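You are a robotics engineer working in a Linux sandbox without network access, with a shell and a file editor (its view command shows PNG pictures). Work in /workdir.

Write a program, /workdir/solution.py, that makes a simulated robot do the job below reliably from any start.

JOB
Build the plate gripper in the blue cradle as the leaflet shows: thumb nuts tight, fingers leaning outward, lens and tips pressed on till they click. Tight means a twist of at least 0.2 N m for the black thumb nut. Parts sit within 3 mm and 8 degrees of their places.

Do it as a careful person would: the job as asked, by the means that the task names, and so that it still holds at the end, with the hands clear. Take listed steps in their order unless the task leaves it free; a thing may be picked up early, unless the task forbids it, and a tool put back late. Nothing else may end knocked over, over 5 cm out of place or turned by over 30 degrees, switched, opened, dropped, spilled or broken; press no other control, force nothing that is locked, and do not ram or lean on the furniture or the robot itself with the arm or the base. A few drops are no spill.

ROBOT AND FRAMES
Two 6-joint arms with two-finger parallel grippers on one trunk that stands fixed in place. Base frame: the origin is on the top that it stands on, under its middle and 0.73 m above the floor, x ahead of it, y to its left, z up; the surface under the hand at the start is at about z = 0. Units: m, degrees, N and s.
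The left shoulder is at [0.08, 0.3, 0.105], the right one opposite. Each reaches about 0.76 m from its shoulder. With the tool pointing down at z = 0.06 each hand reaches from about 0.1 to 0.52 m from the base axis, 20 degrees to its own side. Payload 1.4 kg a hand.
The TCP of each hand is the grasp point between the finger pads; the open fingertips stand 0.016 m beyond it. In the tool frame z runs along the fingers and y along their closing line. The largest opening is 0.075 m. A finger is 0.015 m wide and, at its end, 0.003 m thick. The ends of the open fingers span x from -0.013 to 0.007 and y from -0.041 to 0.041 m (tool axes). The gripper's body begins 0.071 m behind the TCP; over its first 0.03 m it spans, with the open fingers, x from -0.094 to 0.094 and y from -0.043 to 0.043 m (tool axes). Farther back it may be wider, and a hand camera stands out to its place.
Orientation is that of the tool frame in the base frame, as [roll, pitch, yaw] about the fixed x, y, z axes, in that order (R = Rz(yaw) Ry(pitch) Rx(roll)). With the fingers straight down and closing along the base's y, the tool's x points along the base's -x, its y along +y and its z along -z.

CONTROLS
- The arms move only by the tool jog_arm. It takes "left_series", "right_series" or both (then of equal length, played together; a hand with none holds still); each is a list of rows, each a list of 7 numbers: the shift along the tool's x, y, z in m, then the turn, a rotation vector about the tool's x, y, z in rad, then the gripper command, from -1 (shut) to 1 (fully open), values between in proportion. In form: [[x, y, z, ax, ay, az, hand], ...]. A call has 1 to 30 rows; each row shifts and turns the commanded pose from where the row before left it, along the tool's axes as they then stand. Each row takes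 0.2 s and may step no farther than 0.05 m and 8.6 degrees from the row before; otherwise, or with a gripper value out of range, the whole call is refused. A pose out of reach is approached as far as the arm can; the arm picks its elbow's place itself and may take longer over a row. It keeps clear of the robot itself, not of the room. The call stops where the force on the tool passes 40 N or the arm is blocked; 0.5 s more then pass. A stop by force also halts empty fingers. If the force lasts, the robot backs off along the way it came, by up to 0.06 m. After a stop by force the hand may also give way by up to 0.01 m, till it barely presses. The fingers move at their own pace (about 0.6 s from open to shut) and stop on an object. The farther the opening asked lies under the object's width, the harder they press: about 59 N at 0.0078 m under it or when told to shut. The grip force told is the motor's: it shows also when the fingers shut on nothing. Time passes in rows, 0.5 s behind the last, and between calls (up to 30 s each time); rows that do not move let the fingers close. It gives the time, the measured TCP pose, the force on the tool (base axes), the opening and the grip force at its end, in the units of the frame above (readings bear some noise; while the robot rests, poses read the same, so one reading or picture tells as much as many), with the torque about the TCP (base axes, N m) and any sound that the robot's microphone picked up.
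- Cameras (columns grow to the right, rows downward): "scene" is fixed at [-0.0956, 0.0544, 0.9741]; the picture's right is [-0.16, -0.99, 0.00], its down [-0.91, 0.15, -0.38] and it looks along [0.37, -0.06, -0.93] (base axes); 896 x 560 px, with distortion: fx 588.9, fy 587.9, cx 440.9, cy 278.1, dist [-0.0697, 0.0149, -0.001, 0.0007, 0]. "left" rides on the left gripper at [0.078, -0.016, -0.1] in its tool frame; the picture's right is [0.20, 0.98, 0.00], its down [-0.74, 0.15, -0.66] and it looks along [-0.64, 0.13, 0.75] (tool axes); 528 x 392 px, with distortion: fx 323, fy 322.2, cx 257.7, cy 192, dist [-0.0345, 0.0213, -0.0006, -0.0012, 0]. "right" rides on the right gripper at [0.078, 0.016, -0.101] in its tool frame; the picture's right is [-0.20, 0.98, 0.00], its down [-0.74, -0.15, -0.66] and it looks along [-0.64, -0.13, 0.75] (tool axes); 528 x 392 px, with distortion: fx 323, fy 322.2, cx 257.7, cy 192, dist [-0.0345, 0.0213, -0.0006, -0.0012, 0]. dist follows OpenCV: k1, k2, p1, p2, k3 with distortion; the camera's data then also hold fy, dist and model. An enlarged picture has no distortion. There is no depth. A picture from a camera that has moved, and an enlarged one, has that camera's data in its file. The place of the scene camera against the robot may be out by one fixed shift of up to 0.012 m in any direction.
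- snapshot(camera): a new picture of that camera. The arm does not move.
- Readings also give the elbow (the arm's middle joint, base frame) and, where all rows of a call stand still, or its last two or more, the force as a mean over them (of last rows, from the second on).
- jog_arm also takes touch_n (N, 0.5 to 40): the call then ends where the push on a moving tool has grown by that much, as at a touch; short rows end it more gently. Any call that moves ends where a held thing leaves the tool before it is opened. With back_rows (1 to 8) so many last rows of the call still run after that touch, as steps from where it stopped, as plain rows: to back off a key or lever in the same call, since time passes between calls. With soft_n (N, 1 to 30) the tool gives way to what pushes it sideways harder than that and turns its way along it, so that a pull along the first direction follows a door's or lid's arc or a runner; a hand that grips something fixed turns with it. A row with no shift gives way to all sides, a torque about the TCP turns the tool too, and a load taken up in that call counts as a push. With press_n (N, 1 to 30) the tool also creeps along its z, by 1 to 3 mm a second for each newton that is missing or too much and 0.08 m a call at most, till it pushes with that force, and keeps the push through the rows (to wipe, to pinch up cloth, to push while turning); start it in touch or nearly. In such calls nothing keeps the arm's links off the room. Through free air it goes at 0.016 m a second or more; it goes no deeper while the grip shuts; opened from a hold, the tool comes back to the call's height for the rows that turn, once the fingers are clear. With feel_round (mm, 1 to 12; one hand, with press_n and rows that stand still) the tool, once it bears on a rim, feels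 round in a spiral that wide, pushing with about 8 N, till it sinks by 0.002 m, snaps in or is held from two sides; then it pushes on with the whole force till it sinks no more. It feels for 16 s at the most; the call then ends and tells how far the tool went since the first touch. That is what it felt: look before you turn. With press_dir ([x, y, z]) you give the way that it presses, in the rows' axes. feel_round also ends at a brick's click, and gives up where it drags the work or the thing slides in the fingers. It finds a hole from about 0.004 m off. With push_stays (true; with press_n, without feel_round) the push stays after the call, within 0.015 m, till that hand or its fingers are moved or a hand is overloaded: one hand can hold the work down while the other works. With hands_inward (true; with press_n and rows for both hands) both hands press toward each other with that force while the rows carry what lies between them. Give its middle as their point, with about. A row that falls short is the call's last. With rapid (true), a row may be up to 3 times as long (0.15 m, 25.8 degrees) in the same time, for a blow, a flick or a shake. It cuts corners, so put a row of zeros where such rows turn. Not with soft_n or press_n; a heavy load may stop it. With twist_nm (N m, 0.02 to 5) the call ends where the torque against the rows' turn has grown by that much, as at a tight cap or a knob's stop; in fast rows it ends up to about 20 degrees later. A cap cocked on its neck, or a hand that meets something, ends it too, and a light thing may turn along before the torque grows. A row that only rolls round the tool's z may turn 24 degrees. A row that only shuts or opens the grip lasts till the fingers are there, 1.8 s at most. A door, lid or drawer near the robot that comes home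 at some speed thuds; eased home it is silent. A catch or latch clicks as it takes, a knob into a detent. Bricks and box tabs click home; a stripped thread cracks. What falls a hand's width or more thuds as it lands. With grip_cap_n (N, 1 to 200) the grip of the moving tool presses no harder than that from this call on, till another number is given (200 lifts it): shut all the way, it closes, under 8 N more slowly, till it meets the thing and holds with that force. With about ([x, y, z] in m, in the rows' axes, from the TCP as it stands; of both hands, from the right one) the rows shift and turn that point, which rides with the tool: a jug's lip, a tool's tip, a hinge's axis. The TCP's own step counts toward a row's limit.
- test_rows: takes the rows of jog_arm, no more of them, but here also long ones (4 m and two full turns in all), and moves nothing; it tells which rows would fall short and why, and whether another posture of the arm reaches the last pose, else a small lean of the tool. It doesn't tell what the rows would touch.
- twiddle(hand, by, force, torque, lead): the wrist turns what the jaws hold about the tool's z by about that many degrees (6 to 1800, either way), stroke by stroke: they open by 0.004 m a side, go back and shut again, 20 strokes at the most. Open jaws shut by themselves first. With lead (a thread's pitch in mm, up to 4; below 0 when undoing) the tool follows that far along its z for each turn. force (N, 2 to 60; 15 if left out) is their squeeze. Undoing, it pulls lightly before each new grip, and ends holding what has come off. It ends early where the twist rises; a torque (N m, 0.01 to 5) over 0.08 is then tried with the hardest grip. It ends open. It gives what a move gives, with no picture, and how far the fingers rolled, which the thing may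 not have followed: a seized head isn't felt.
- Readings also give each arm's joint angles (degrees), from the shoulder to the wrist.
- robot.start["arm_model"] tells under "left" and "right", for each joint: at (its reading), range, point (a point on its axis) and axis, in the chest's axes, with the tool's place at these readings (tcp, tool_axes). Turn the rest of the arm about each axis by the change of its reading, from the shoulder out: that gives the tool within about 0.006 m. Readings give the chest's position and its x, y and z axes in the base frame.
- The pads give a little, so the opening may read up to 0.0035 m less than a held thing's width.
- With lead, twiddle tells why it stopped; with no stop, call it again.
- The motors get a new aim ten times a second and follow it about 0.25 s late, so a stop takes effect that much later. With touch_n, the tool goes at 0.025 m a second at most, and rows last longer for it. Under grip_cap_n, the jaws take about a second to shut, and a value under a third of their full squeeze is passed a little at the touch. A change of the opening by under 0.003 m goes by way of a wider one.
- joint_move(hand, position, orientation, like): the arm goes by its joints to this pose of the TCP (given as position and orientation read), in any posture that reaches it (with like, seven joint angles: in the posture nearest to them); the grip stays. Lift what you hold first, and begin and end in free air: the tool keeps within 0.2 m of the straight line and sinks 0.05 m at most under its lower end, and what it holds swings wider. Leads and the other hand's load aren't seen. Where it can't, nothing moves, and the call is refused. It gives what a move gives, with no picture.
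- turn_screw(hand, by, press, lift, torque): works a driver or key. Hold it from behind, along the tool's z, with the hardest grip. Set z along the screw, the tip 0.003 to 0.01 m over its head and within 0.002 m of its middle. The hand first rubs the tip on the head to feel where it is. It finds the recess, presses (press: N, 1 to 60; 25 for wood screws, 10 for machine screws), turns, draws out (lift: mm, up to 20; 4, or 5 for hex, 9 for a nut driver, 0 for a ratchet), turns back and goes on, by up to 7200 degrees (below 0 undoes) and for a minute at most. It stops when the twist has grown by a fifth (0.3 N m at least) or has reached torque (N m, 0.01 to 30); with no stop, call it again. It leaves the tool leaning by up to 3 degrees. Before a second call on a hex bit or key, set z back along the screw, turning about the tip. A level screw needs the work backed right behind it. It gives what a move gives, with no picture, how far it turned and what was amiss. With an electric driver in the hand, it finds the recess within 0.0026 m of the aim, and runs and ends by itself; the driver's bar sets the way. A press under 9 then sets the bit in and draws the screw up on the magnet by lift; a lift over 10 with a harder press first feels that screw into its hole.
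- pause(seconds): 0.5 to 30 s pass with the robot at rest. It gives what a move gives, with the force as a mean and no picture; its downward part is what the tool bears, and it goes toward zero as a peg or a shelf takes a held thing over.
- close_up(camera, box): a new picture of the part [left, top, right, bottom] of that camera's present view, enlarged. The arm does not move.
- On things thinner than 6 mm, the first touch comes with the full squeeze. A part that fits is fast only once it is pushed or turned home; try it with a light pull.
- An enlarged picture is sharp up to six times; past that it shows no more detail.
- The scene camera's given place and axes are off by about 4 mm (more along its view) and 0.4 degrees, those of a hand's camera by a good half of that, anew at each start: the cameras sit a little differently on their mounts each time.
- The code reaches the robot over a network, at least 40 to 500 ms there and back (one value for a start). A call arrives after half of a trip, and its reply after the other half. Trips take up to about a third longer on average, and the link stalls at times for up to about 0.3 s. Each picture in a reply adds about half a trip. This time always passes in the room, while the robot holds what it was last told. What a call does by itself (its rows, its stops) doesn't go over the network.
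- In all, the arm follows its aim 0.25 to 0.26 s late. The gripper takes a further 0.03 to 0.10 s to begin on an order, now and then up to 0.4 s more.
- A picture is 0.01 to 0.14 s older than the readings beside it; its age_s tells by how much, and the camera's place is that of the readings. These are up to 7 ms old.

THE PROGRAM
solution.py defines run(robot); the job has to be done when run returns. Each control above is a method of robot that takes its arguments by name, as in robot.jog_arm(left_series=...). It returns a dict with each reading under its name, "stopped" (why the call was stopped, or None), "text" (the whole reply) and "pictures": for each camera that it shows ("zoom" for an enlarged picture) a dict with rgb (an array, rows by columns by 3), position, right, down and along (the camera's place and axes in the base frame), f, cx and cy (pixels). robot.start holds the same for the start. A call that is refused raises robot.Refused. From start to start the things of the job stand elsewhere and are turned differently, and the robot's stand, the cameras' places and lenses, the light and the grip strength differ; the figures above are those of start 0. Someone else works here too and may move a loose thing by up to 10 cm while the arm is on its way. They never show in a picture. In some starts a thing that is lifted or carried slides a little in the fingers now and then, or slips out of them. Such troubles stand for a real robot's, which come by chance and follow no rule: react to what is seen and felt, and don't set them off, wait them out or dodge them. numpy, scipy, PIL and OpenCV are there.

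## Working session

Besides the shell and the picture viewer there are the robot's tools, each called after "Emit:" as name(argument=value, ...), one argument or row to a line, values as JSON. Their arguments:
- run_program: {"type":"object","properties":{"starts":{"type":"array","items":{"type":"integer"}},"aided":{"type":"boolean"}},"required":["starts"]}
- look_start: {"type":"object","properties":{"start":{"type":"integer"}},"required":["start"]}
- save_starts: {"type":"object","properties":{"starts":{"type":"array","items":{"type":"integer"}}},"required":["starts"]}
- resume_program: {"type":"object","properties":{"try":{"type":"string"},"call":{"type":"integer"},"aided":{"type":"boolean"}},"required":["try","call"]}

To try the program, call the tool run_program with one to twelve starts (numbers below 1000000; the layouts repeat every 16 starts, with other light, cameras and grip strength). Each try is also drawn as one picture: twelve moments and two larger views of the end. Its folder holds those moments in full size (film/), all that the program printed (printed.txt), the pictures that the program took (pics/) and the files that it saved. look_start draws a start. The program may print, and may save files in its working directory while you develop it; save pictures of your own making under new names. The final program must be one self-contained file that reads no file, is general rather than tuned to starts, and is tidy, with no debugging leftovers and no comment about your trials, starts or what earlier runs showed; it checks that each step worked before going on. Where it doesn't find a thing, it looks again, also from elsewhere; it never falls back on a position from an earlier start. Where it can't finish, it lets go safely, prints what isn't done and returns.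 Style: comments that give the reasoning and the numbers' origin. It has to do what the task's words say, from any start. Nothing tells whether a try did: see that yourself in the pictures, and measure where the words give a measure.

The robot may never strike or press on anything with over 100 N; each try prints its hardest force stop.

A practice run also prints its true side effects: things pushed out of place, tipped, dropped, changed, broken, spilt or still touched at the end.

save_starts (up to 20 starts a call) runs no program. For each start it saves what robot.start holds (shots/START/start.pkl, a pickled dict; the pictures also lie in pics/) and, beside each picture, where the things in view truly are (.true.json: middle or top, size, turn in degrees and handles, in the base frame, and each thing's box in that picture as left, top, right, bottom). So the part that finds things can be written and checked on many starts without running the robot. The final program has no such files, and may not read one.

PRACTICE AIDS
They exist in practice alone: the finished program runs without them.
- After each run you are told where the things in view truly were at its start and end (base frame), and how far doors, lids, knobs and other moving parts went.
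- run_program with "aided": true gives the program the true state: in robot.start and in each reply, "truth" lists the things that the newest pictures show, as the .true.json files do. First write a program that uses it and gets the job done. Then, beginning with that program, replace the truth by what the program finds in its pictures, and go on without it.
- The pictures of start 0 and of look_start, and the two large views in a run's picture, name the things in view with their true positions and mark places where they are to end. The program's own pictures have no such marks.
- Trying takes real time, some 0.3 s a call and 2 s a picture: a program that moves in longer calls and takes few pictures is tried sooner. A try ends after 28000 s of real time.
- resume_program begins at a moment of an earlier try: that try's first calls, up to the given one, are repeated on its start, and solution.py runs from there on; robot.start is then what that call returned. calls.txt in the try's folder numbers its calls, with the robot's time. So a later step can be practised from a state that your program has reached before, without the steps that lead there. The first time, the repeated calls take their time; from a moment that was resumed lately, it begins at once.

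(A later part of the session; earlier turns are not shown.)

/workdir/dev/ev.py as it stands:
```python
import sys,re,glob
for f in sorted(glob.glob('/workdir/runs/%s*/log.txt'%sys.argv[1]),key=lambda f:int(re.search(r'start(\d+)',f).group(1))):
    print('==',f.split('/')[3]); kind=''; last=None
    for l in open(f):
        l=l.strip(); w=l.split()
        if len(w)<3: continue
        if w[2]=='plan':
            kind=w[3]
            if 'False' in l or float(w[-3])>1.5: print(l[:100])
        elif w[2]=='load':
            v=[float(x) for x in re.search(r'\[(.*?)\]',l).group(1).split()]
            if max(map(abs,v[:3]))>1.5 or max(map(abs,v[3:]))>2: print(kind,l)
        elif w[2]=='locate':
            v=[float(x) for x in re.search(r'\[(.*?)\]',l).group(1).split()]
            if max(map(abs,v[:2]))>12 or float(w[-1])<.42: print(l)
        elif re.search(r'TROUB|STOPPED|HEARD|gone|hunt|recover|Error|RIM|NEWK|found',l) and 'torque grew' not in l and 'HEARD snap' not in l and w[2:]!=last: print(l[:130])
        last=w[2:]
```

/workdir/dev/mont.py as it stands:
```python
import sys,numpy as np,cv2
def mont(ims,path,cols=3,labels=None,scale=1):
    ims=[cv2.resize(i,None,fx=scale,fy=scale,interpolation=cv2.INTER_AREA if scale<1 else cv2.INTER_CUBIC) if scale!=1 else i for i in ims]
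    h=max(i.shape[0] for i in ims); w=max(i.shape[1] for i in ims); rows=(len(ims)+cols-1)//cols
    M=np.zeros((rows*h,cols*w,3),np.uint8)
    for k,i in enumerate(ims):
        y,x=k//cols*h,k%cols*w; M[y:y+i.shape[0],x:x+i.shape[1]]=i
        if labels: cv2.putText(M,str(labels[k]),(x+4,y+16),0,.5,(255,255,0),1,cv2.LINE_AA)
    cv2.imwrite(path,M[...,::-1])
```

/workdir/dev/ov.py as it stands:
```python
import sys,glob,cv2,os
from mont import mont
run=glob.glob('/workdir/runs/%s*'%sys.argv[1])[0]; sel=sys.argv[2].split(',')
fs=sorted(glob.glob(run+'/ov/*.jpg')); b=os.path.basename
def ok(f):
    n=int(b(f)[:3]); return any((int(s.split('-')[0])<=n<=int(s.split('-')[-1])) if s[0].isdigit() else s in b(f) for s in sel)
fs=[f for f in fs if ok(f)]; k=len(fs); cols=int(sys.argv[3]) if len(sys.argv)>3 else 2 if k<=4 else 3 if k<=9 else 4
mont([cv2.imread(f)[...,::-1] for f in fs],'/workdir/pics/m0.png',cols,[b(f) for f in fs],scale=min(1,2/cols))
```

Emit:
run_program(
  starts=[28,30,31,32,33,34,35,37,38,39],
)

```text
start 28: the program ran to its end; ended at 1361 s after 642 calls; force stops 0; side effects: none; picture: runs/041_start28/film.png
truly, at the start (base frame, m): drive motor middle [0.427, 0.364, 0.025], turned -61.0 degrees; gripper housing middle [0.386, -0.124, 0.02], turned -82.0 degrees; crank disc middle [0.346, 0.283, 0.008], turned 72.0 degrees; gripper cover middle [0.268, -0.269, 0.014], turned -100.0 degrees; jaw slider middle [0.517, 0.253, 0.017], turned 56.0 degrees; gripper finger middle [0.443, -0.326, 0.032], turned 98.0 degrees; jaw slider middle [0.469, -0.181, 0.017], turned -70.0 degrees; gripper finger middle [0.479, -0.253, 0.032], turned -126.0 degrees; lamp lens middle [0.227, -0.076, 0.009], turned 117.0 degrees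; black thumb nut middle [0.309, 0.14, 0.008], turned -144.0 degrees; finger tip middle [0.458, -0.079, 0.009], turned 5.0 degrees; black thumb nut middle [0.247, 0.138, 0.008], turned -35.0 degrees; finger tip middle [0.366, -0.27, 0.009], turned 120.0 degrees; leaflet middle [0.629, -0.027, 0.133], turned -89.0 degrees; level probe middle [0.405, -0.64, 0.03], turned -90.0 degrees; teach pin middle [0.365, -0.64, 0.03], turned -90.0 degrees
truly, at the end (base frame, m): drive motor middle [0.295, -0.02, 0.033], turned -90.0 degrees; gripper housing middle [0.295, -0.02, 0.062], turned -90.0 degrees; crank disc middle [0.294, -0.02, 0.058], turned 90.0 degrees; gripper cover middle [0.294, -0.02, 0.08], turned -90.0 degrees; jaw slider middle [0.294, -0.043, 0.076], turned -90.0 degrees; gripper finger middle [0.294, 0.016, 0.112], turned 90.0 degrees; jaw slider middle [0.294, 0.003, 0.076], turned 90.0 degrees; gripper finger middle [0.294, -0.056, 0.112], turned -90.0 degrees; lamp lens middle [0.294, -0.02, 0.095], turned 129.0 degrees; black thumb nut middle [0.295, 0.058, 0.081], turned -179.0 degrees; finger tip middle [0.294, 0.026, 0.142], turned 32.0 degrees; black thumb nut middle [0.295, -0.098, 0.081], turned -170.0 degrees; finger tip middle [0.294, -0.066, 0.142], turned 165.0 degrees; standard vial middle [0.285, -0.64, 0.033], turned -90.0 degrees; standard vial middle [0.325, -0.64, 0.033], turned -90.0 degrees; teach pin middle [0.365, -0.64, 0.03], turned -90.0 degrees
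undone []
MB 291 calls 642 sim 1360.7 real 1956 cpu 158

start 30: the program ran to its end; ended at 1484 s after 634 calls; force stops 0; side effects: none; picture: runs/041_start30/film.png
truly, at the start (base frame, m): drive motor middle [0.448, -0.17, 0.025], turned -48.0 degrees; gripper housing middle [0.33, -0.02, 0.02], turned 178.0 degrees; gripper cover middle [0.216, -0.569, 0.014], turned 172.0 degrees; jaw slider middle [0.479, -0.324, 0.017], turned -90.0 degrees; gripper finger middle [0.187, -0.247, 0.032], turned 124.0 degrees; jaw slider middle [0.527, 0.049, 0.017], turned -91.0 degrees; gripper finger middle [0.214, -0.322, 0.032], turned 22.0 degrees; lamp lens middle [0.371, -0.325, 0.009], turned 14.0 degrees; black thumb nut middle [0.401, -0.109, 0.008], turned -44.0 degrees; finger tip middle [0.423, -0.416, 0.009], turned -47.0 degrees; black thumb nut middle [0.432, 0.087, 0.008], turned -2.0 degrees; finger tip middle [0.422, -0.468, 0.009], turned 68.0 degrees; leaflet middle [0.634, -0.22, 0.133], turned -90.0 degrees
truly, at the end (base frame, m): drive motor middle [0.295, -0.22, 0.033], turned 90.0 degrees; gripper housing middle [0.295, -0.22, 0.062], turned -90.0 degrees; gripper cover middle [0.295, -0.22, 0.08], turned -90.0 degrees; jaw slider middle [0.295, -0.196, 0.076], turned 89.0 degrees; gripper finger middle [0.295, -0.183, 0.112], turned 88.0 degrees; jaw slider middle [0.295, -0.243, 0.076], turned -90.0 degrees; gripper finger middle [0.295, -0.256, 0.112], turned -90.0 degrees; lamp lens middle [0.295, -0.22, 0.095], turned 31.0 degrees; black thumb nut middle [0.295, -0.142, 0.081], turned -58.0 degrees; finger tip middle [0.295, -0.266, 0.142], turned -15.0 degrees; black thumb nut middle [0.295, -0.298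, 0.081], turned -81.0 degrees; finger tip middle [0.295, -0.173, 0.142], turned 111.0 degrees
Setback: the arm fell short
undone []
MB 280 calls 634 sim 1483.7 real 2136 cpu 167

start 31: the program ran to its end; ended at 1391 s after 627 calls; force stops 0; side effects: none; picture: runs/041_start31/film.png
truly, at the start (base frame, m): drive motor middle [0.363, 0.374, 0.025], turned -142.0 degrees; gripper housing middle [0.437, 0.121, 0.02], turned 104.0 degrees; crank disc middle [0.333, 0.245, 0.008], turned 58.0 degrees; gripper cover middle [0.468, -0.349, 0.014], turned 6.0 degrees; jaw slider middle [0.318, 0.143, 0.017], turned -18.0 degrees; gripper finger middle [0.224, -0.228, 0.032], turned -42.0 degrees; jaw slider middle [0.359, -0.175, 0.017], turned 99.0 degrees; gripper finger middle [0.383, -0.09, 0.032], turned -148.0 degrees; lamp lens middle [0.284, -0.285, 0.009], turned -64.0 degrees; black thumb nut middle [0.2, 0.112, 0.008], turned 119.0 degrees; finger tip middle [0.41, -0.02, 0.009], turned -14.0 degrees; black thumb nut middle [0.189, 0.01, 0.008], turned 1.0 degrees; finger tip middle [0.47, -0.021, 0.009], turned -104.0 degrees; leaflet middle [0.607, -0.013, 0.133], turned -87.0 degrees; level probe middle [0.405, -0.64, 0.03], turned -90.0 degrees; teach pin middle [0.365, -0.64, 0.03], turned -90.0 degrees
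truly, at the end (base frame, m): drive motor middle [0.295, -0.02, 0.033], turned 90.0 degrees; gripper housing middle [0.295, -0.02, 0.062], turned 90.0 degrees; gripper cover middle [0.294, -0.02, 0.08], turned 90.0 degrees; jaw slider middle [0.294, 0.003, 0.076], turned 90.0 degrees; gripper finger middle [0.294, -0.056, 0.112], turned -90.0 degrees; jaw slider middle [0.294, -0.043, 0.076], turned -90.0 degrees; gripper finger middle [0.294, 0.016, 0.112], turned 89.0 degrees; lamp lens middle [0.294, -0.02, 0.095], turned -4.0 degrees; black thumb nut middle [0.295, 0.058, 0.081], turned 108.0 degrees; finger tip middle [0.294, -0.066, 0.142], turned -13.0 degrees; black thumb nut middle [0.295, -0.098, 0.081], turned -58.0 degrees; finger tip middle [0.294, 0.026, 0.142], turned -90.0 degrees; standard vial middle [0.285, -0.64, 0.033], turned -90.0 degrees; standard vial middle [0.325, -0.64, 0.033], turned -90.0 degrees; teach pin middle [0.365, -0.64, 0.03], turned -90.0 degrees; level probe middle [0.405, -0.64, 0.03], turned -90.0 degrees
undone []
MB 294 calls 627 sim 1391.1 real 2088 cpu 177

start 32: the program ran to its end; ended at 1473 s after 687 calls; force stops 0; side effects: none; picture: runs/041_start32/film.png
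truly, at the start (base frame, m): drive motor middle [0.193, 0.126, 0.025], turned -164.0 degrees; gripper housing middle [0.323, 0.263, 0.02], turned -22.0 degrees; crank disc middle [0.406, 0.086, 0.008], turned 112.0 degrees; gripper cover middle [0.38, -0.088, 0.014], turned -82.0 degrees; jaw slider middle [0.472, -0.058, 0.017], turned -112.0 degrees; gripper finger middle [0.384, -0.281, 0.032], turned 104.0 degrees; jaw slider middle [0.386, -0.221, 0.017], turned -98.0 degrees; gripper finger middle [0.219, -0.21, 0.032], turned 161.0 degrees; lamp lens middle [0.18, -0.316, 0.009], turned 111.0 degrees; black thumb nut middle [0.322, 0.062, 0.008], turned -141.0 degrees; finger tip middle [0.359, -0.383, 0.009], turned -60.0 degrees; black thumb nut middle [0.441, -0.275, 0.008], turned 70.0 degrees; finger tip middle [0.505, -0.144, 0.009], turned -67.0 degrees; leaflet middle [0.634, -0.12, 0.133], turned -90.0 degrees
truly, at the end (base frame, m): drive motor middle [0.295, -0.12, 0.033], turned -90.0 degrees; gripper housing middle [0.295, -0.12, 0.062], turned -90.0 degrees; gripper cover middle [0.295, -0.12, 0.08], turned -90.0 degrees; jaw slider middle [0.295, -0.142, 0.076], turned -92.0 degrees; gripper finger middle [0.294, -0.155, 0.112], turned -92.0 degrees; jaw slider middle [0.295, -0.096, 0.076], turned 88.0 degrees; gripper finger middle [0.295, -0.083, 0.112], turned 88.0 degrees; lamp lens middle [0.295, -0.12, 0.095], turned -174.0 degrees; black thumb nut middle [0.295, -0.042, 0.081], turned -174.0 degrees; finger tip middle [0.294, -0.165, 0.142], turned -12.0 degrees; black thumb nut middle [0.295, -0.198, 0.081], turned 36.0 degrees; finger tip middle [0.296, -0.073, 0.142], turned -94.0 degrees; standard vial middle [0.285, -0.74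, 0.033], turned -90.0 degrees; standard vial middle [0.325, -0.74, 0.033], turned -90.0 degrees; teach pin middle [0.365, -0.74, 0.03], turned -90.0 degrees; level probe middle [0.405, -0.74, 0.03], turned -90.0 degrees
Setback: stopped in row 20 (right hand): the held thing left the tool; the commanded pose is now the measured one
undone []
MB 290 calls 687 sim 1473.3 real 2129 cpu 183

start 33: the program ran to its end; ended at 1252 s after 483 calls; force stops 0; side effects: none; picture: runs/041_start33/film.png
truly, at the start (base frame, m): drive motor middle [0.164, 0.142, 0.025], turned 8.0 degrees; gripper housing middle [0.4, 0.023, 0.02], turned 88.0 degrees; crank disc middle [0.497, 0.185, 0.008], turned 143.0 degrees; gripper cover middle [0.388, -0.178, 0.014], turned 19.0 degrees; jaw slider middle [0.477, -0.346, 0.017], turned -33.0 degrees; gripper finger middle [0.321, -0.412, 0.032], turned 99.0 degrees; jaw slider middle [0.305, 0.13, 0.017], turned 152.0 degrees; gripper finger middle [0.168, -0.127, 0.032], turned -137.0 degrees; lamp lens middle [0.252, -0.213, 0.009], turned -130.0 degrees; finger tip middle [0.54, -0.33, 0.009], turned -148.0 degrees; black thumb nut middle [0.374, 0.355, 0.008], turned -105.0 degrees; level probe middle [0.405, -0.64, 0.03], turned -90.0 degrees; leaflet middle [0.634, -0.02, 0.133], turned -90.0 degrees; teach pin middle [0.365, -0.64, 0.03], turned -90.0 degrees; solvent bottle middle [0.445, -0.64, 0.036], turned -90.0 degrees; standard vial middle [0.325, -0.64, 0.033], turned -90.0 degrees
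truly, at the end (base frame, m): drive motor middle [0.295, -0.02, 0.033], turned -90.0 degrees; gripper housing middle [0.295, -0.02, 0.062], turned 90.0 degrees; crank disc middle [0.295, -0.02, 0.058], turned 90.0 degrees; gripper cover middle [0.295, -0.02, 0.08], turned 90.0 degrees; jaw slider middle [0.295, -0.043, 0.076], turned -90.0 degrees; gripper finger middle [0.321, -0.412, 0.032], turned 99.0 degrees; gripper finger middle [0.168, -0.127, 0.032], turned -137.0 degrees; lamp lens middle [0.252, -0.213, 0.009], turned -130.0 degrees; black thumb nut middle [0.295, 0.058, 0.081], turned -58.0 degrees; finger tip middle [0.54, -0.33, 0.009], turned -148.0 degrees; black thumb nut middle [0.301, -0.09, 0.084], turned 132.0 degrees; leaflet middle [0.634, -0.02, 0.133], turned -90.0 degrees
Setback: the thumb nut does not sit in its place
Setback: the thumb nut is not to be found
Setback: the thumb nut is not to be found
Setback: the thumb nut is not to be found
Setback: neither hand can bring the thumb nut to its place
Setback: neither hand can bring the thumb nut to its place
Setback: neither hand can bring the thumb nut to its place
Setback: neither hand can bring the thumb nut to its place
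Setback: neither hand can bring the thumb nut to its place
Setback: neither hand can bring the thumb nut to its place
Setback: neither hand can bring the thumb nut to its place
"/workdir/src/l_build.py", line 344, in build
    raise Trouble("too many goes at the %s" % kind.title)
e_arm.Trouble: too many goes at the thumb nut

MB 294 calls 483 sim 1250.9 real 1728 cpu 261

start 34: the program ran to its end; ended at 1385 s after 650 calls; force stops 0; side effects: none; picture: runs/041_start34/film.png
truly, at the start (base frame, m): drive motor middle [0.35, 0.172, 0.025], turned -131.0 degrees; gripper housing middle [0.408, -0.06, 0.02], turned 98.0 degrees; crank disc middle [0.178, 0.299, 0.008], turned -153.0 degrees; gripper cover middle [0.171, -0.222, 0.014], turned -92.0 degrees; jaw slider middle [0.485, 0.218, 0.017], turned 148.0 degrees; gripper finger middle [0.306, -0.233, 0.032], turned 8.0 degrees; jaw slider middle [0.179, -0.065, 0.017], turned -59.0 degrees; gripper finger middle [0.404, -0.258, 0.032], turned 127.0 degrees; lamp lens middle [0.414, -0.333, 0.009], turned 53.0 degrees; black thumb nut middle [0.488, 0.083, 0.008], turned -117.0 degrees; finger tip middle [0.47, -0.214, 0.009], turned 108.0 degrees; black thumb nut middle [0.181, 0.028, 0.008], turned -28.0 degrees; finger tip middle [0.232, -0.125, 0.009], turned 113.0 degrees; level probe middle [0.405, -0.64, 0.03], turned -90.0 degrees; leaflet middle [0.634, -0.02, 0.133], turned -90.0 degrees; solvent bottle middle [0.445, -0.64, 0.036], turned -90.0 degrees
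truly, at the end (base frame, m): drive motor middle [0.295, -0.02, 0.033], turned 90.0 degrees; gripper housing middle [0.295, -0.02, 0.062], turned 90.0 degrees; gripper cover middle [0.294, -0.021, 0.08], turned -90.0 degrees; jaw slider middle [0.294, -0.043, 0.076], turned -90.0 degrees; gripper finger middle [0.294, 0.016, 0.112], turned 90.0 degrees; jaw slider middle [0.295, 0.003, 0.076], turned 90.0 degrees; gripper finger middle [0.295, -0.056, 0.112], turned -90.0 degrees; lamp lens middle [0.294, -0.021, 0.095], turned 109.0 degrees; black thumb nut middle [0.295, -0.098, 0.081], turned -178.0 degrees; finger tip middle [0.295, -0.066, 0.142], turned 140.0 degrees; black thumb nut middle [0.295, 0.058, 0.081], turned -39.0 degrees; finger tip middle [0.294, 0.026, 0.142], turned 172.0 degrees; standard vial middle [0.285, -0.64, 0.033], turned -90.0 degrees; level probe middle [0.405, -0.64, 0.03], turned -90.0 degrees; tool module middle [0.26, -0.721, 0.021], turned -84.0 degrees; solvent bottle middle [0.445, -0.64, 0.036], turned -90.0 degrees
undone []
MB 294 calls 650 sim 1384.8 real 2043 cpu 181

start 35: the program ran to its end; ended at 1796 s after 715 calls; force stops 0; side effects: none; picture: runs/041_start35/film.png
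truly, at the start (base frame, m): drive motor middle [0.307, -0.054, 0.025], turned -4.0 degrees; gripper housing middle [0.439, -0.445, 0.02], turned -137.0 degrees; crank disc middle [0.266, -0.098, 0.008], turned 131.0 degrees; gripper cover middle [0.573, -0.534, 0.014], turned -119.0 degrees; jaw slider middle [0.651, -0.273, 0.017], turned -137.0 degrees; gripper finger middle [0.412, -0.283, 0.032], turned 162.0 degrees; jaw slider middle [0.288, -0.233, 0.017], turned 127.0 degrees; gripper finger middle [0.709, -0.367, 0.032], turned -59.0 degrees; lamp lens middle [0.381, -0.042, 0.009], turned 82.0 degrees; black thumb nut middle [0.125, -0.193, 0.008], turned 79.0 degrees; finger tip middle [0.545, -0.163, 0.009], turned 93.0 degrees; black thumb nut middle [0.513, -0.119, 0.008], turned 74.0 degrees; finger tip middle [0.573, -0.237, 0.009], turned 95.0 degrees; leaflet middle [0.674, -0.041, 0.133], turned -47.0 degrees
truly, at the end (base frame, m): drive motor middle [0.434, -0.23, 0.033], turned -45.0 degrees; gripper housing middle [0.434, -0.23, 0.062], turned 135.0 degrees; gripper cover middle [0.435, -0.229, 0.08], turned -45.0 degrees; jaw slider middle [0.418, -0.213, 0.076], turned 135.0 degrees; gripper finger middle [0.409, -0.203, 0.112], turned 135.0 degrees; jaw slider middle [0.451, -0.246, 0.076], turned -46.0 degrees; gripper finger middle [0.459, -0.255, 0.112], turned -46.0 degrees; lamp lens middle [0.435, -0.229, 0.095], turned 50.0 degrees; black thumb nut middle [0.379, -0.175, 0.081], turned 38.0 degrees; finger tip middle [0.401, -0.196, 0.142], turned 94.0 degrees; black thumb nut middle [0.49, -0.285, 0.081], turned 26.0 degrees; finger tip middle [0.466, -0.262, 0.142], turned 121.0 degrees
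Setback: the thumb nut is not tight yet
Setback: the thumb nut is not tight yet
Setback: the thumb nut is not tight yet
undone []
MB 260 calls 715 sim 1796.3 real 2368 cpu 196

start 37: the program ran to its end; ended at 1424 s after 642 calls; force stops 0; side effects: none; picture: runs/041_start37/film.png
truly, at the start (base frame, m): drive motor middle [0.356, 0.209, 0.025], turned -125.0 degrees; gripper housing middle [0.413, 0.002, 0.02], turned -121.0 degrees; crank disc middle [0.566, 0.124, 0.008], turned 26.0 degrees; gripper cover middle [0.407, -0.496, 0.014], turned -170.0 degrees; jaw slider middle [0.185, -0.052, 0.017], turned -134.0 degrees; jaw slider middle [0.422, -0.381, 0.017], turned -118.0 degrees; gripper finger middle [0.194, -0.292, 0.032], turned 105.0 degrees; lamp lens middle [0.202, -0.236, 0.009], turned 37.0 degrees; black thumb nut middle [0.273, 0.125, 0.008], turned -105.0 degrees; finger tip middle [0.329, -0.309, 0.009], turned 170.0 degrees; black thumb nut middle [0.403, -0.175, 0.008], turned 109.0 degrees; finger tip middle [0.385, -0.289, 0.009], turned 8.0 degrees; leaflet middle [0.634, -0.17, 0.133], turned -90.0 degrees
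truly, at the end (base frame, m): drive motor middle [0.295, -0.17, 0.033], turned 90.0 degrees; gripper housing middle [0.295, -0.17, 0.062], turned -90.0 degrees; crank disc middle [0.295, -0.17, 0.058], turned 90.0 degrees; gripper cover middle [0.294, -0.17, 0.08], turned -90.0 degrees; jaw slider middle [0.294, -0.147, 0.076], turned 90.0 degrees; gripper finger middle [0.294, -0.134, 0.112], turned 89.0 degrees; jaw slider middle [0.294, -0.193, 0.076], turned -90.0 degrees; gripper finger middle [0.294, -0.206, 0.112], turned -90.0 degrees; lamp lens middle [0.294, -0.17, 0.095], turned -5.0 degrees; black thumb nut middle [0.295, -0.248, 0.081], turned -36.0 degrees; finger tip middle [0.294, -0.216, 0.142], turned -175.0 degrees; black thumb nut middle [0.295, -0.092, 0.081], turned 91.0 degrees; finger tip middle [0.294, -0.124, 0.142], turned 54.0 degrees; standard vial middle [0.285, -0.79, 0.033], turned -90.0 degrees
Setback: stopped in row 13 (right hand): the held thing left the tool; the commanded pose is now the measured one
undone []
MB 302 calls 642 sim 1423.6 real 2028 cpu 177

start 38: the program ran to its end; ended at 1446 s after 676 calls; force stops 0; side effects: none; picture: runs/041_start38/film.png
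truly, at the start (base frame, m): drive motor middle [0.491, 0.243, 0.025], turned 58.0 degrees; gripper housing middle [0.256, 0.177, 0.02], turned -16.0 degrees; crank disc middle [0.414, 0.189, 0.008], turned -44.0 degrees; gripper cover middle [0.245, -0.207, 0.014], turned -18.0 degrees; jaw slider middle [0.44, -0.369, 0.017], turned -74.0 degrees; gripper finger middle [0.252, -0.331, 0.032], turned 88.0 degrees; gripper finger middle [0.593, -0.292, 0.032], turned 32.0 degrees; lamp lens middle [0.5, 0.077, 0.009], turned 111.0 degrees; black thumb nut middle [0.37, 0.084, 0.008], turned 26.0 degrees; finger tip middle [0.397, -0.169, 0.009], turned -177.0 degrees; black thumb nut middle [0.396, 0.038, 0.008], turned -88.0 degrees; finger tip middle [0.498, -0.222, 0.009], turned -17.0 degrees; level probe middle [0.405, -0.64, 0.03], turned -90.0 degrees; leaflet middle [0.634, -0.02, 0.133], turned -90.0 degrees; teach pin middle [0.365, -0.64, 0.03], turned -90.0 degrees; solvent bottle middle [0.445, -0.64, 0.036], turned -90.0 degrees
truly, at the end (base frame, m): drive motor middle [0.295, -0.02, 0.033], turned -90.0 degrees; gripper housing middle [0.295, -0.02, 0.062], turned -90.0 degrees; crank disc middle [0.295, -0.02, 0.058], turned -90.0 degrees; gripper cover middle [0.294, -0.02, 0.08], turned 90.0 degrees; jaw slider middle [0.294, -0.043, 0.076], turned -90.0 degrees; gripper finger middle [0.294, 0.016, 0.112], turned 89.0 degrees; jaw slider middle [0.294, 0.003, 0.076], turned 90.0 degrees; gripper finger middle [0.295, -0.056, 0.112], turned -90.0 degrees; lamp lens middle [0.294, -0.02, 0.095], turned 120.0 degrees; black thumb nut middle [0.295, 0.058, 0.081], turned -15.0 degrees; finger tip middle [0.294, 0.026, 0.142], turned -130.0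 degrees; black thumb nut middle [0.295, -0.098, 0.081], turned -101.0 degrees; finger tip middle [0.295, -0.066, 0.142], turned 75.0 degrees; standard vial middle [0.285, -0.64, 0.033], turned -90.0 degrees; standard vial middle [0.325, -0.64, 0.033], turned -90.0 degrees; teach pin middle [0.365, -0.64, 0.03], turned -90.0 degrees
undone []
MB 305 calls 676 sim 1445.5 real 2066 cpu 181

start 39: the program ran to its end; ended at 1598 s after 739 calls; force stops 0; side effects: none; picture: runs/041_start39/film.png
truly, at the start (base frame, m): drive motor middle [0.508, 0.236, 0.025], turned 105.0 degrees; gripper housing middle [0.351, 0.157, 0.02], turned -4.0 degrees; crank disc middle [0.134, 0.224, 0.008], turned 101.0 degrees; gripper cover middle [0.153, -0.067, 0.014], turned 79.0 degrees; jaw slider middle [0.463, -0.089, 0.017], turned 53.0 degrees; gripper finger middle [0.334, -0.269, 0.032], turned -74.0 degrees; jaw slider middle [0.212, 0.224, 0.017], turned 166.0 degrees; gripper finger middle [0.405, -0.387, 0.032], turned 112.0 degrees; lamp lens middle [0.483, 0.145, 0.009], turned 3.0 degrees; black thumb nut middle [0.185, 0.066, 0.008], turned -31.0 degrees; black thumb nut middle [0.458, 0.063, 0.008], turned -11.0 degrees; finger tip middle [0.318, -0.329, 0.009], turned -95.0 degrees; leaflet middle [0.634, -0.02, 0.133], turned -90.0 degrees
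truly, at the end (base frame, m): drive motor middle [0.295, -0.02, 0.033], turned 90.0 degrees; gripper housing middle [0.295, -0.02, 0.062], turned -90.0 degrees; gripper cover middle [0.295, -0.02, 0.08], turned 90.0 degrees; jaw slider middle [0.294, 0.003, 0.076], turned 90.0 degrees; gripper finger middle [0.294, 0.016, 0.112], turned 90.0 degrees; jaw slider middle [0.295, -0.043, 0.076], turned -91.0 degrees; gripper finger middle [0.294, -0.056, 0.112], turned -91.0 degrees; lamp lens middle [0.295, -0.02, 0.095], turned 7.0 degrees; black thumb nut middle [0.295, 0.058, 0.081], turned -45.0 degrees; finger tip middle [0.294, 0.026, 0.142], turned 146.0 degrees; black thumb nut middle [0.295, -0.098, 0.081], turned -77.0 degrees; finger tip middle [0.294, -0.065, 0.142], turned -35.0 degrees; level probe middle [0.405, -0.64, 0.03], turned -90.0 degrees; tool module middle [0.26, -0.721, 0.021], turned -84.0 degrees; solvent bottle middle [0.445, -0.64, 0.036], turned -90.0 degrees; heat module middle [0.455, -0.724, 0.021], turned -94.0 degrees
undone []
MB 304 calls 739 sim 1597.6 real 2236 cpu 173
```

```bash
cd /workdir; python dev/ev.py 041 | cut -c1-150 | head -230
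```

```text
== 041_start28
61 129 hunt ['finger'] [ 0.51 -0.26  0.03]
525 1135 NEWKEYS {'heard': 'snap'}
== 041_start30
165 396 plan slider right (9, 9.5, 14, 0, 40, 90) True 3.66 28.00 21.00
504 1191 NEWKEYS {'heard': 'snap'}
534 1254 plan finger right (7, 25, 13.9, 0, 8, 0) True 2.25 27.90 20.90
538 1267 NEWKEYS {'right hand out of reach, approached as far as the arm can': "row 8 (row 8: the arm would meet the robot's body;
538 1267 TROUBLE the arm fell short
540 1271 plan finger right (14, 54.5, 7.9, 0, 8, 45) False 2.07 21.90 21.90
== 041_start31
470 1055 NEWKEYS {'heard': 'snap'}
477 1062 plan finger right (0, 5, 24, 0, 0, 180) False 0.47 38.00 38.00
finger 492 1104 load [-0.56  0.   -1.74  0.27  2.1   0.85] 0.61 0.60
== 041_start32
64 137 hunt ['nut'] [0.29 0.31 0.01]
67 170 hunt ['nut'] [ 0.15 -0.37  0.  ]
71 179 hunt ['nut'] [-0.02 -0.16  0.  ]
76 195 hunt ['nut'] [ 0.46 -0.27  0.  ]
motor 96 245 load [ 0.23  0.92 -4.87  2.25 -0.47  0.24] 0.66 0.63
housing 126 304 load [ 0.05 -0.11 -5.21 -0.72  0.11 -0.17] 0.62 0.56
535 1168 NEWKEYS {'heard': 'snap'}
542 1176 plan finger left (0, 5, 24, 0, 32, 180) True 2.66 38.00 31.00
594 1290 HEARD thud
594 1290 STOPPED stopped in row 20 (right hand): the held thing left the tool; the commanded pose is now the measured one
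594 1290 TROUBLE stopped in row 20 (right hand): the held thing left the tool; the commanded pose is now the measured one
594 1290 recover: lost finger [ 0.36 -0.25  0.11]
596 1291 hunt ['finger'] [ 0.36 -0.25  0.  ]
== 041_start33
61 148 hunt ['nut'] [0.15 0.23 0.  ]
64 187 hunt [] [ 0.32 -0.41  0.03]
housing 112 298 load [-0.27  0.14 -4.84  0.32  0.78 -0.18] 0.69 0.64
154 387 gone slider [0.31 0.13 0.  ] 0.02 0.00
nut 370 879 load [ 1.72 -2.41 -2.   -0.94 -0.36 -0.09] 0.59 0.61
384 913 locate nut [-9.66  3.74 -0.02 -0.11  0.03  0.  ] 0.12
390 922 TROUBLE the thumb nut does not sit in its place
390 922 hunt ['nut'] [ 0.3 -0.1  0. ]
393 928 hunt ['nut'] [ 0.21 -0.05  0.  ]
396 935 hunt ['nut'] [ 0.4  -0.14  0.  ]
399 946 hunt ['nut'] [ 0.36 -0.02  0.  ]
402 955 hunt ['nut'] [ 0.33 -0.19  0.01]
405 962 hunt ['nut'] [ 0.13 -0.1   0.  ]
408 971 hunt ['nut'] [0.37 0.11 0.  ]
413 989 hunt ['nut'] [0.24 0.14 0.  ]
416 997 TROUBLE the thumb nut is not to be found
416 997 hunt ['nut'] [ 0.14 -0.3   0.  ]
419 1008 hunt ['nut'] [0.19 0.26 0.  ]
423 1022 hunt ['nut'] [0.15 0.35 0.  ]
428 1044 hunt ['nut'] [0.14 0.64 0.01]
433 1064 hunt ['nut'] [ 0.66 -0.27  0.  ]
438 1082 hunt ['nut'] [-0.01  0.26  0.  ]
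440 1096 NEWKEYS {'right hand out of reach, approached as far as the arm can': 'row 15 (row 15: the arm would meet the other arm; 
444 1100 hunt ['nut'] [-0.01 -0.25  0.  ]
448 1116 hunt ['nut'] [ 0.53 -0.04  0.  ]
452 1131 TROUBLE the thumb nut is not to be found
452 1131 hunt ['nut'] [ 0.53 -0.2   0.  ]
455 1140 hunt ['nut'] [0.53 0.07 0.  ]
458 1150 hunt ['nut'] [ 0.07 -0.42  0.  ]
463 1170 hunt ['nut'] [0.38 0.31 0.  ]
466 1182 hunt ['nut'] [0.07 0.44 0.  ]
469 1192 hunt ['nut'] [0.65 0.51 0.  ]
472 1203 hunt ['nut'] [-0.04  0.    0.  ]
478 1228 hunt ['nut'] [ 0.53 -0.12  0.  ]
481 1240 TROUBLE the thumb nut is not to be found
481 1240 hunt ['nut'] [ 0.22 -0.16  0.  ]
483 1251 TROUBLE neither hand can bring the thumb nut to its place
== 041_start34
61 134 hunt ['disc'] [0.18 0.3  0.01]
63 167 hunt [] [ 0.4  -0.26  0.03]
nut 379 821 load [ 2.49 -3.34 -2.66 -1.55 -0.53  0.75] 0.57 0.58
523 1137 NEWKEYS {'heard': 'snap'}
== 041_start35
61 165 hunt ['cover', 'finger'] [-0.05  0.03  0.03]
66 216 hunt ['cover', 'finger'] [ 0.52 -0.48  0.03]
72 246 hunt ['finger'] [ 0.67 -0.36  0.03]
76 269 gone finger [ 0.41 -0.28  0.  ] 0.51 0.29
96 314 hunt ['finger'] [ 0.41 -0.28  0.  ]
194 518 plan slider right (9, 9.5, 16, 0, 40, 180) True 3.74 30.00 23.00
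222 579 plan cover right (0, 8.5, 22, 0, 32, 75) True 2.16 36.00 29.00
358 899 TROUBLE the thumb nut is not tight yet
381 962 TROUBLE the thumb nut is not tight yet
390 980 TROUBLE the thumb nut is not tight yet
572 1442 NEWKEYS {'heard': 'snap'}
579 1451 plan finger right (14, 54.5, 7.9, 0, 8, 105) False 2.15 21.90 21.90
593 1499 plan finger right (14, 54.5, 7.9, 0, 56, 24) False 8.40 21.90 21.90
== 041_start37
63 140 hunt ['finger'] [ 0.2  -0.29  0.03]
65 173 plan motor left (0, 19, 28, 0, 24, 0) True 1.55 42.00 35.00
135 310 plan disc left (0, 1.8, 32, 0, 32, 75) True 3.02 46.00 39.00
140 328 plan disc left (0, 1.8, 32, 0, 32, 75) True 3.09 46.00 39.00
202 452 NEWKEYS {'stopped in row 13 (right hand)': 'the held thing left the tool; the commanded pose is now the measured one'}
202 452 STOPPED stopped in row 13 (right hand): the held thing left the tool; the commanded pose is now the measured one
202 452 TROUBLE stopped in row 13 (right hand): the held thing left the tool; the commanded pose is now the measured one
202 452 recover: lost slider [ 0.42 -0.36  0.08]
204 453 hunt ['slider'] [ 0.42 -0.36  0.  ]
309 686 locate nut [ 0.66 -0.12 -0.04 -0.5  -0.06 -0.  ] 0.41
527 1189 NEWKEYS {'heard': 'snap'}
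== 041_start38
61 134 hunt [] [ 0.59 -0.29  0.03]
519 1126 NEWKEYS {'heard': 'snap'}
567 1209 plan finger right (7, 25, 13.9, 0, 32, 0) False 3.09 27.90 27.90
== 041_start39
62 144 hunt [] [ 0.4  -0.39  0.03]
138 322 plan disc left (0, 1.8, 32, 0, -12, 60) False 1.66 46.00 46.00
589 1304 NEWKEYS {'heard': 'snap'}
```

```bash
cd /workdir/runs/041_start33; awk '$1>=355 && $1<=393' log.txt | cut -c1-170; ls ov | tail -n +1 | awk -F_ '$1>=360 && $1<=400' | tr '\n' ' '
```

```text
358 850   inspect assembly [-0.54 -1.32 -0.68  0.19  0.45 -0.19] 0.57
358 850   inspect [-0.01  0.13 -0.1  -0.07  0.26 -0.59] 0.51 [-0.17  0.01  0.2   0.53 -0.14 -0.33] 0.54
358 850 plan nut left (0, 5, 25, 0, 16, 0) True 0.54 39.00 32.00
361 859 locate nut [-1.26 -0.3   1.42  0.21  0.32  0.  ] 0.55
363 865     trim [ 0.37 -1.43 -0.15 -0.15 -0.26  0.03] [ 0.    0.    0.    0.    0.46 -0.17]
364 867 at grasp [-0.2   0.88  0.28 -0.18  0.19  0.2 ] [0.4 0.1 0.6]
365 868 gripped 23.60 25.00 55.60
366 868 in hand [ 0.55  0.38 -0.53  0.34  0.84  0.4 ] 0.61
370 879 load [ 1.72 -2.41 -2.   -0.94 -0.36 -0.09] 0.59 0.61
370 879   assembly [ 1.59 -0.22  0.45 -0.34  0.02 -0.06] 0.53
370 879   below [-0.07 -0.22  0.03 -0.19  0.82 -0.19] 0.74
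370 879   off [-0.26 -3.92 -3.09 -0.08  0.26 -0.21]
370 879     trim [ 0.12  2.7   1.54  0.28 -0.03  0.09] [ 0.   -0.44  0.    0.69 -0.63  0.  ]
371 883     trim [-0.23  0.82 -1.57 -0.12  0.17  0.07] [0.   0.38 0.   0.25 0.   0.  ]
372 884     trim [ 1.17 -1.78  1.68 -0.65 -0.1   0.03] [ 0.   -0.39  0.   -0.68  0.    0.  ]
373 886     trim [ 0.68 -0.38  1.64 -0.32 -0.01  0.1 ] [ 0.   -0.4   0.   -0.22 -0.13  0.  ]
374 888     trim [-1.03 -0.57  0.95 -0.29  0.27  0.02] [ 0.   -0.24  0.    0.    0.   -0.66]
376 889 load [ 0.02 -0.04 -0.04 -0.01  0.    0.02] 0.60 0.61
376 889   assembly [ 1.59 -0.51  0.67 -0.4   0.01 -0.07] 0.54
376 889   below [-0.03 -0.33  0.03 -0.29  0.17  0.05] 0.63
376 889   off [-0.09  0.17 -0.72  0.33 -0.2   0.47]
377 892   dipped [-0.73  1.28 11.17  0.21 -0.3   0.46] [-0.6  0.5 -1.4] False
378 894   dipped [-0.85  1.64  6.36  0.79  0.03  0.51] [ 1.2 -1.   1.4] False
379 896   stroke 47.07 80.51 0.06 23.60
381 900 turning right (0, 5, 25, 0, 8, 0)
384 913 locate nut [-9.66  3.74 -0.02 -0.11  0.03  0.  ] 0.12
387 916   inspect assembly [-0.5  -0.32 -0.69 -0.02  0.44 -0.09] 0.47
387 916   inspect [ 0.54 -0.39  0.01  0.05  0.03 -0.21] 0.06 [-0.12  0.49  7.95 -2.01 -0.41 -0.57] 0.13
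390 922   inspect assembly [-1.12 -0.9  -0.42  0.12  0.2   0.11] 0.37
390 922   inspect [-1.01 -0.06 -0.05 -0.01 -0.02  0.12] 0.05 [ 0.15 -0.06  7.99 -0.48  0.02  0.29] 0.07
390 922 TROUBLE the thumb nut does not sit in its place
390 922 hunt ['nut'] [ 0.3 -0.1  0. ]
393 928 hunt ['nut'] [ 0.21 -0.05  0.  ]
361_locate.jpg 366_hand.jpg 370_align.jpg 376_align.jpg 384_locate.jpg 387_inspect.jpg 390_inspect.jpg 392_lookat.jpg 393_lookclose.jpg 395_lookat.jpg 396_lookclose.jpg 398_lookat.jpg 399_lookclose.jpg 
```

```bash
cd /workdir/runs/041_start35; awk '$1>=318 && $1<=420' log.txt | cut -c1-150 | grep -v "  settle\|below\|assembly" | head -90
```

```text
318 807     trim [ 1.16  0.02 -2.08 -0.12  0.77  0.04] [ 0.    0.38  0.   -0.53  0.    0.09]
319 809     trim [ 0.36 -0.05 -1.16 -0.18  1.18  0.07] [0.   0.21 0.   0.   0.12 0.31]
320 810     trim [ 0.34  0.01  1.73 -0.13  1.19  0.08] [ 0.    0.   -0.52  0.48  0.    0.25]
321 812     trim [ 0.27  0.   -0.4  -0.14  1.04  0.1 ] [0.   0.   0.   0.17 0.   0.18]
323 816 gripped 24.40 25.00 52.70
324 822   stroke 169.19 76.47 0.02 24.40
327 830 locate nut [-0.22  0.91 -0.01 -0.23  0.11 -0.  ] 0.59
327 830     trim [-0.61  0.07  0.53 -0.45  1.75  0.  ] [ 0.    0.   -0.2   1.09  0.17  0.4 ]
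328 833     trim [ 0.32  0.23 -0.49 -0.34  1.18  0.04] [0.25 0.   0.   0.18 0.33 0.26]
329 835     trim [ 2.55 -0.58 -0.95 -0.27  0.85  0.01] [ 0.    0.17  0.   -0.81  0.29  0.11]
330 836     trim [ 0.38  0.01  0.69 -0.13  1.12  0.06] [ 0.    0.   -0.22  0.25  0.    0.21]
331 838     trim [ 1.88 -0.08 -0.04 -0.15  0.93  0.06] [ 0.    0.    0.   -0.59  0.    0.15]
333 841 gripped 24.10 25.00 53.20
334 848   stroke 176.37 75.98 0.05 24.10
337 856 locate nut [ 0.09 -0.2  -0.1  -0.24  0.1  -0.  ] 0.57
337 856     trim [-0.23 -0.28  0.52 -0.29  1.5   0.  ] [0.   0.   0.   0.6  0.29 0.31]
338 859     trim [ 0.15 -0.19  0.64 -0.23  1.33  0.04] [ 0.    0.   -0.21  0.46  0.24  0.28]
339 861     trim [ 2.74  0.11  0.3  -0.05  0.89  0.04] [ 0.    0.    0.   -0.85  0.    0.  ]
340 863     trim [ 0.02  0.01  0.23 -0.08  1.34  0.03] [0.   0.   0.   0.4  0.   0.24]
341 864     trim [ 0.47  0.04 -0.02 -0.06  1.09  0.08] [0.   0.   0.   0.   0.   0.19]
343 868 gripped 24.20 25.00 53.80
344 874   stroke 176.38 75.49 0.09 24.20
348 884 locate nut [-0.22 -0.36 -0.07 -0.25  0.13 -0.  ] 0.60
348 884     trim [-0.1  -0.37  3.32 -0.45  2.    0.  ] [ 0.    0.   -0.99  1.33  0.45  0.52]
349 886     trim [ 0.12 -0.13 -2.54 -0.27  1.44  0.04] [0.   0.45 0.   0.39 0.21 0.28]
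350 888     trim [ 0.66  0.09  2.79 -0.1   1.19  0.09] [ 0.    0.   -0.83  0.47  0.    0.22]
351 890     trim [ 0.04  0.09 -2.73 -0.1   1.08  0.09] [0.   0.49 0.   0.33 0.   0.16]
352 892     trim [ 0.38  0.09 -2.36 -0.11  0.9   0.12] [0.   0.43 0.   0.   0.   0.14]
354 895 gripped 23.90 25.00 53.10
354 895   stroke 0.00 75.49 -0.03 23.90
358 899   inspect [ 0.1   1.65  0.26  0.45  0.12 -0.  ] 0.57 [-0.08 -0.29  2.08 -0.32  1.39  0.06] 0.56
358 899 TROUBLE the thumb nut is not tight yet
358 899 turning right (0, 5, 25, 0, 16, 0)
360 905 locate nut [ 1.47 -0.17  0.26  0.65 -0.24 -0.  ] 0.53
362 910 gripped 23.60 25.00 53.60
363 916   stroke 149.21 72.40 0.06 23.60
366 924 locate nut [-1.46  1.16  0.18  0.79  0.06  0.  ] 0.51
366 924     trim [-0.75 -0.83  2.97 -0.34  0.58 -0.  ] [ 0.    0.   -0.86  1.23  0.74  0.24]
367 927     trim [-0.3  -0.33 -1.19  0.04  0.07  0.01] [0.   0.   0.35 0.   0.21 0.  ]
368 929     trim [-0.31 -0.2  -1.14  0.14  0.08  0.01] [0.   0.   0.33 0.   0.   0.  ]
370 932 gripped 23.50 25.00 53.00
371 938   stroke 176.33 72.40 0.04 23.50
374 946 locate nut [ 0.3  -0.63  0.17  0.64  0.1   0.  ] 0.52
376 951 gripped 23.70 25.00 52.60
377 958   stroke 183.09 72.40 0.03 23.70
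381 962   inspect [-0.06 -0.22 -0.14 -0.08  0.1  -0.24] 0.67 [-0.13 -0.47 -0.35 -0.25  0.26 -0.49] 0.68
381 962 TROUBLE the thumb nut is not tight yet
381 962 turning right (0, 5, 25, 0, 16, 0)
383 968 locate nut [ 0.22 -2.67  0.02 -0.35 -0.    0.  ] 0.63
385 973 gripped 23.80 25.00 53.10
386 976   stroke 27.14 72.40 0.05 23.80
390 980   inspect [-0.07 -0.2  -0.12 -0.08  0.15  0.12] 0.65 [-0.13 -0.44 -0.32 -0.25  0.38  0.31] 0.66
390 980 TROUBLE the thumb nut is not tight yet
390 980 turning right (0, 5, 25, 0, 16, 0)
392 987 locate nut [ 0.79 -2.11 -0.02 -0.18 -0.11  0.  ] 0.61
394 992 gripped 23.80 25.00 53.30
395 996   stroke 54.14 72.40 0.01 23.80
398 1005 locate nut [-0.64  3.27  0.11  0.2   0.02  0.  ] 0.62
398 1005     trim [-0.48  1.03  2.52 -0.19  0.69  0.  ] [ 0.57  0.   -0.72  0.98  0.    0.25]
400 1009 gripped 23.90 25.00 52.80
401 1015   stroke 175.87 72.40 0.06 23.90
404 1024 locate nut [-0.37 -0.29 -0.02  0.01  0.15 -0.  ] 0.62
404 1024     trim [-0.12 -0.48  2.02 -0.62  0.92  0.  ] [ 0.    0.   -0.61  0.75  0.64  0.28]
406 1028 gripped 23.80 25.00 53.60
407 1034   stroke 175.89 72.40 0.04 23.80
410 1042 locate nut [-0.33 -0.65  0.06 -0.25  0.13 -0.  ] 0.57
410 1042     trim [-0.07 -0.65  1.35 -0.58  1.31  0.  ] [ 0.    0.   -0.43  0.74  0.75  0.35]
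411 1045     trim [ 0.79 -0.66 -0.87 -0.25  0.93  0.03] [ 0.    0.15  0.   -0.23  0.32  0.16]
412 1047     trim [ 0.01  0.21 -0.35  0.07  1.03  0.04] [ 0.    0.    0.    0.34 -0.18  0.19]
413 1048     trim [ 1.43  0.6  -0.38  0.06  0.8   0.09] [ 0.    0.    0.   -0.44 -0.27  0.07]
414 1050     trim [-0.27 -0.13 -0.51 -0.2   1.2   0.09] [0.   0.   0.   0.6  0.21 0.25]
416 1053 gripped 24.10 25.00 53.30
417 1057 NEWKEYS {'stopped in row 9 (right hand)': 'the torque grew by the amount asked; the commanded pose is now the measured one'}
417 1057 STOPPED stopped in row 9 (right hand): the torque grew by the amount asked; the commanded pose is now the measured one
418 1058    twist 0.22 -43.54
419 1060    twist 0.27 -40.15
420 1061    twist 0.35 -36.45
```

```bash
cd /workdir/dev; python ov.py 041_start33 366-393 4; ls /workdir/pics/m0.png
```

```text
/workdir/pics/m0.png
```

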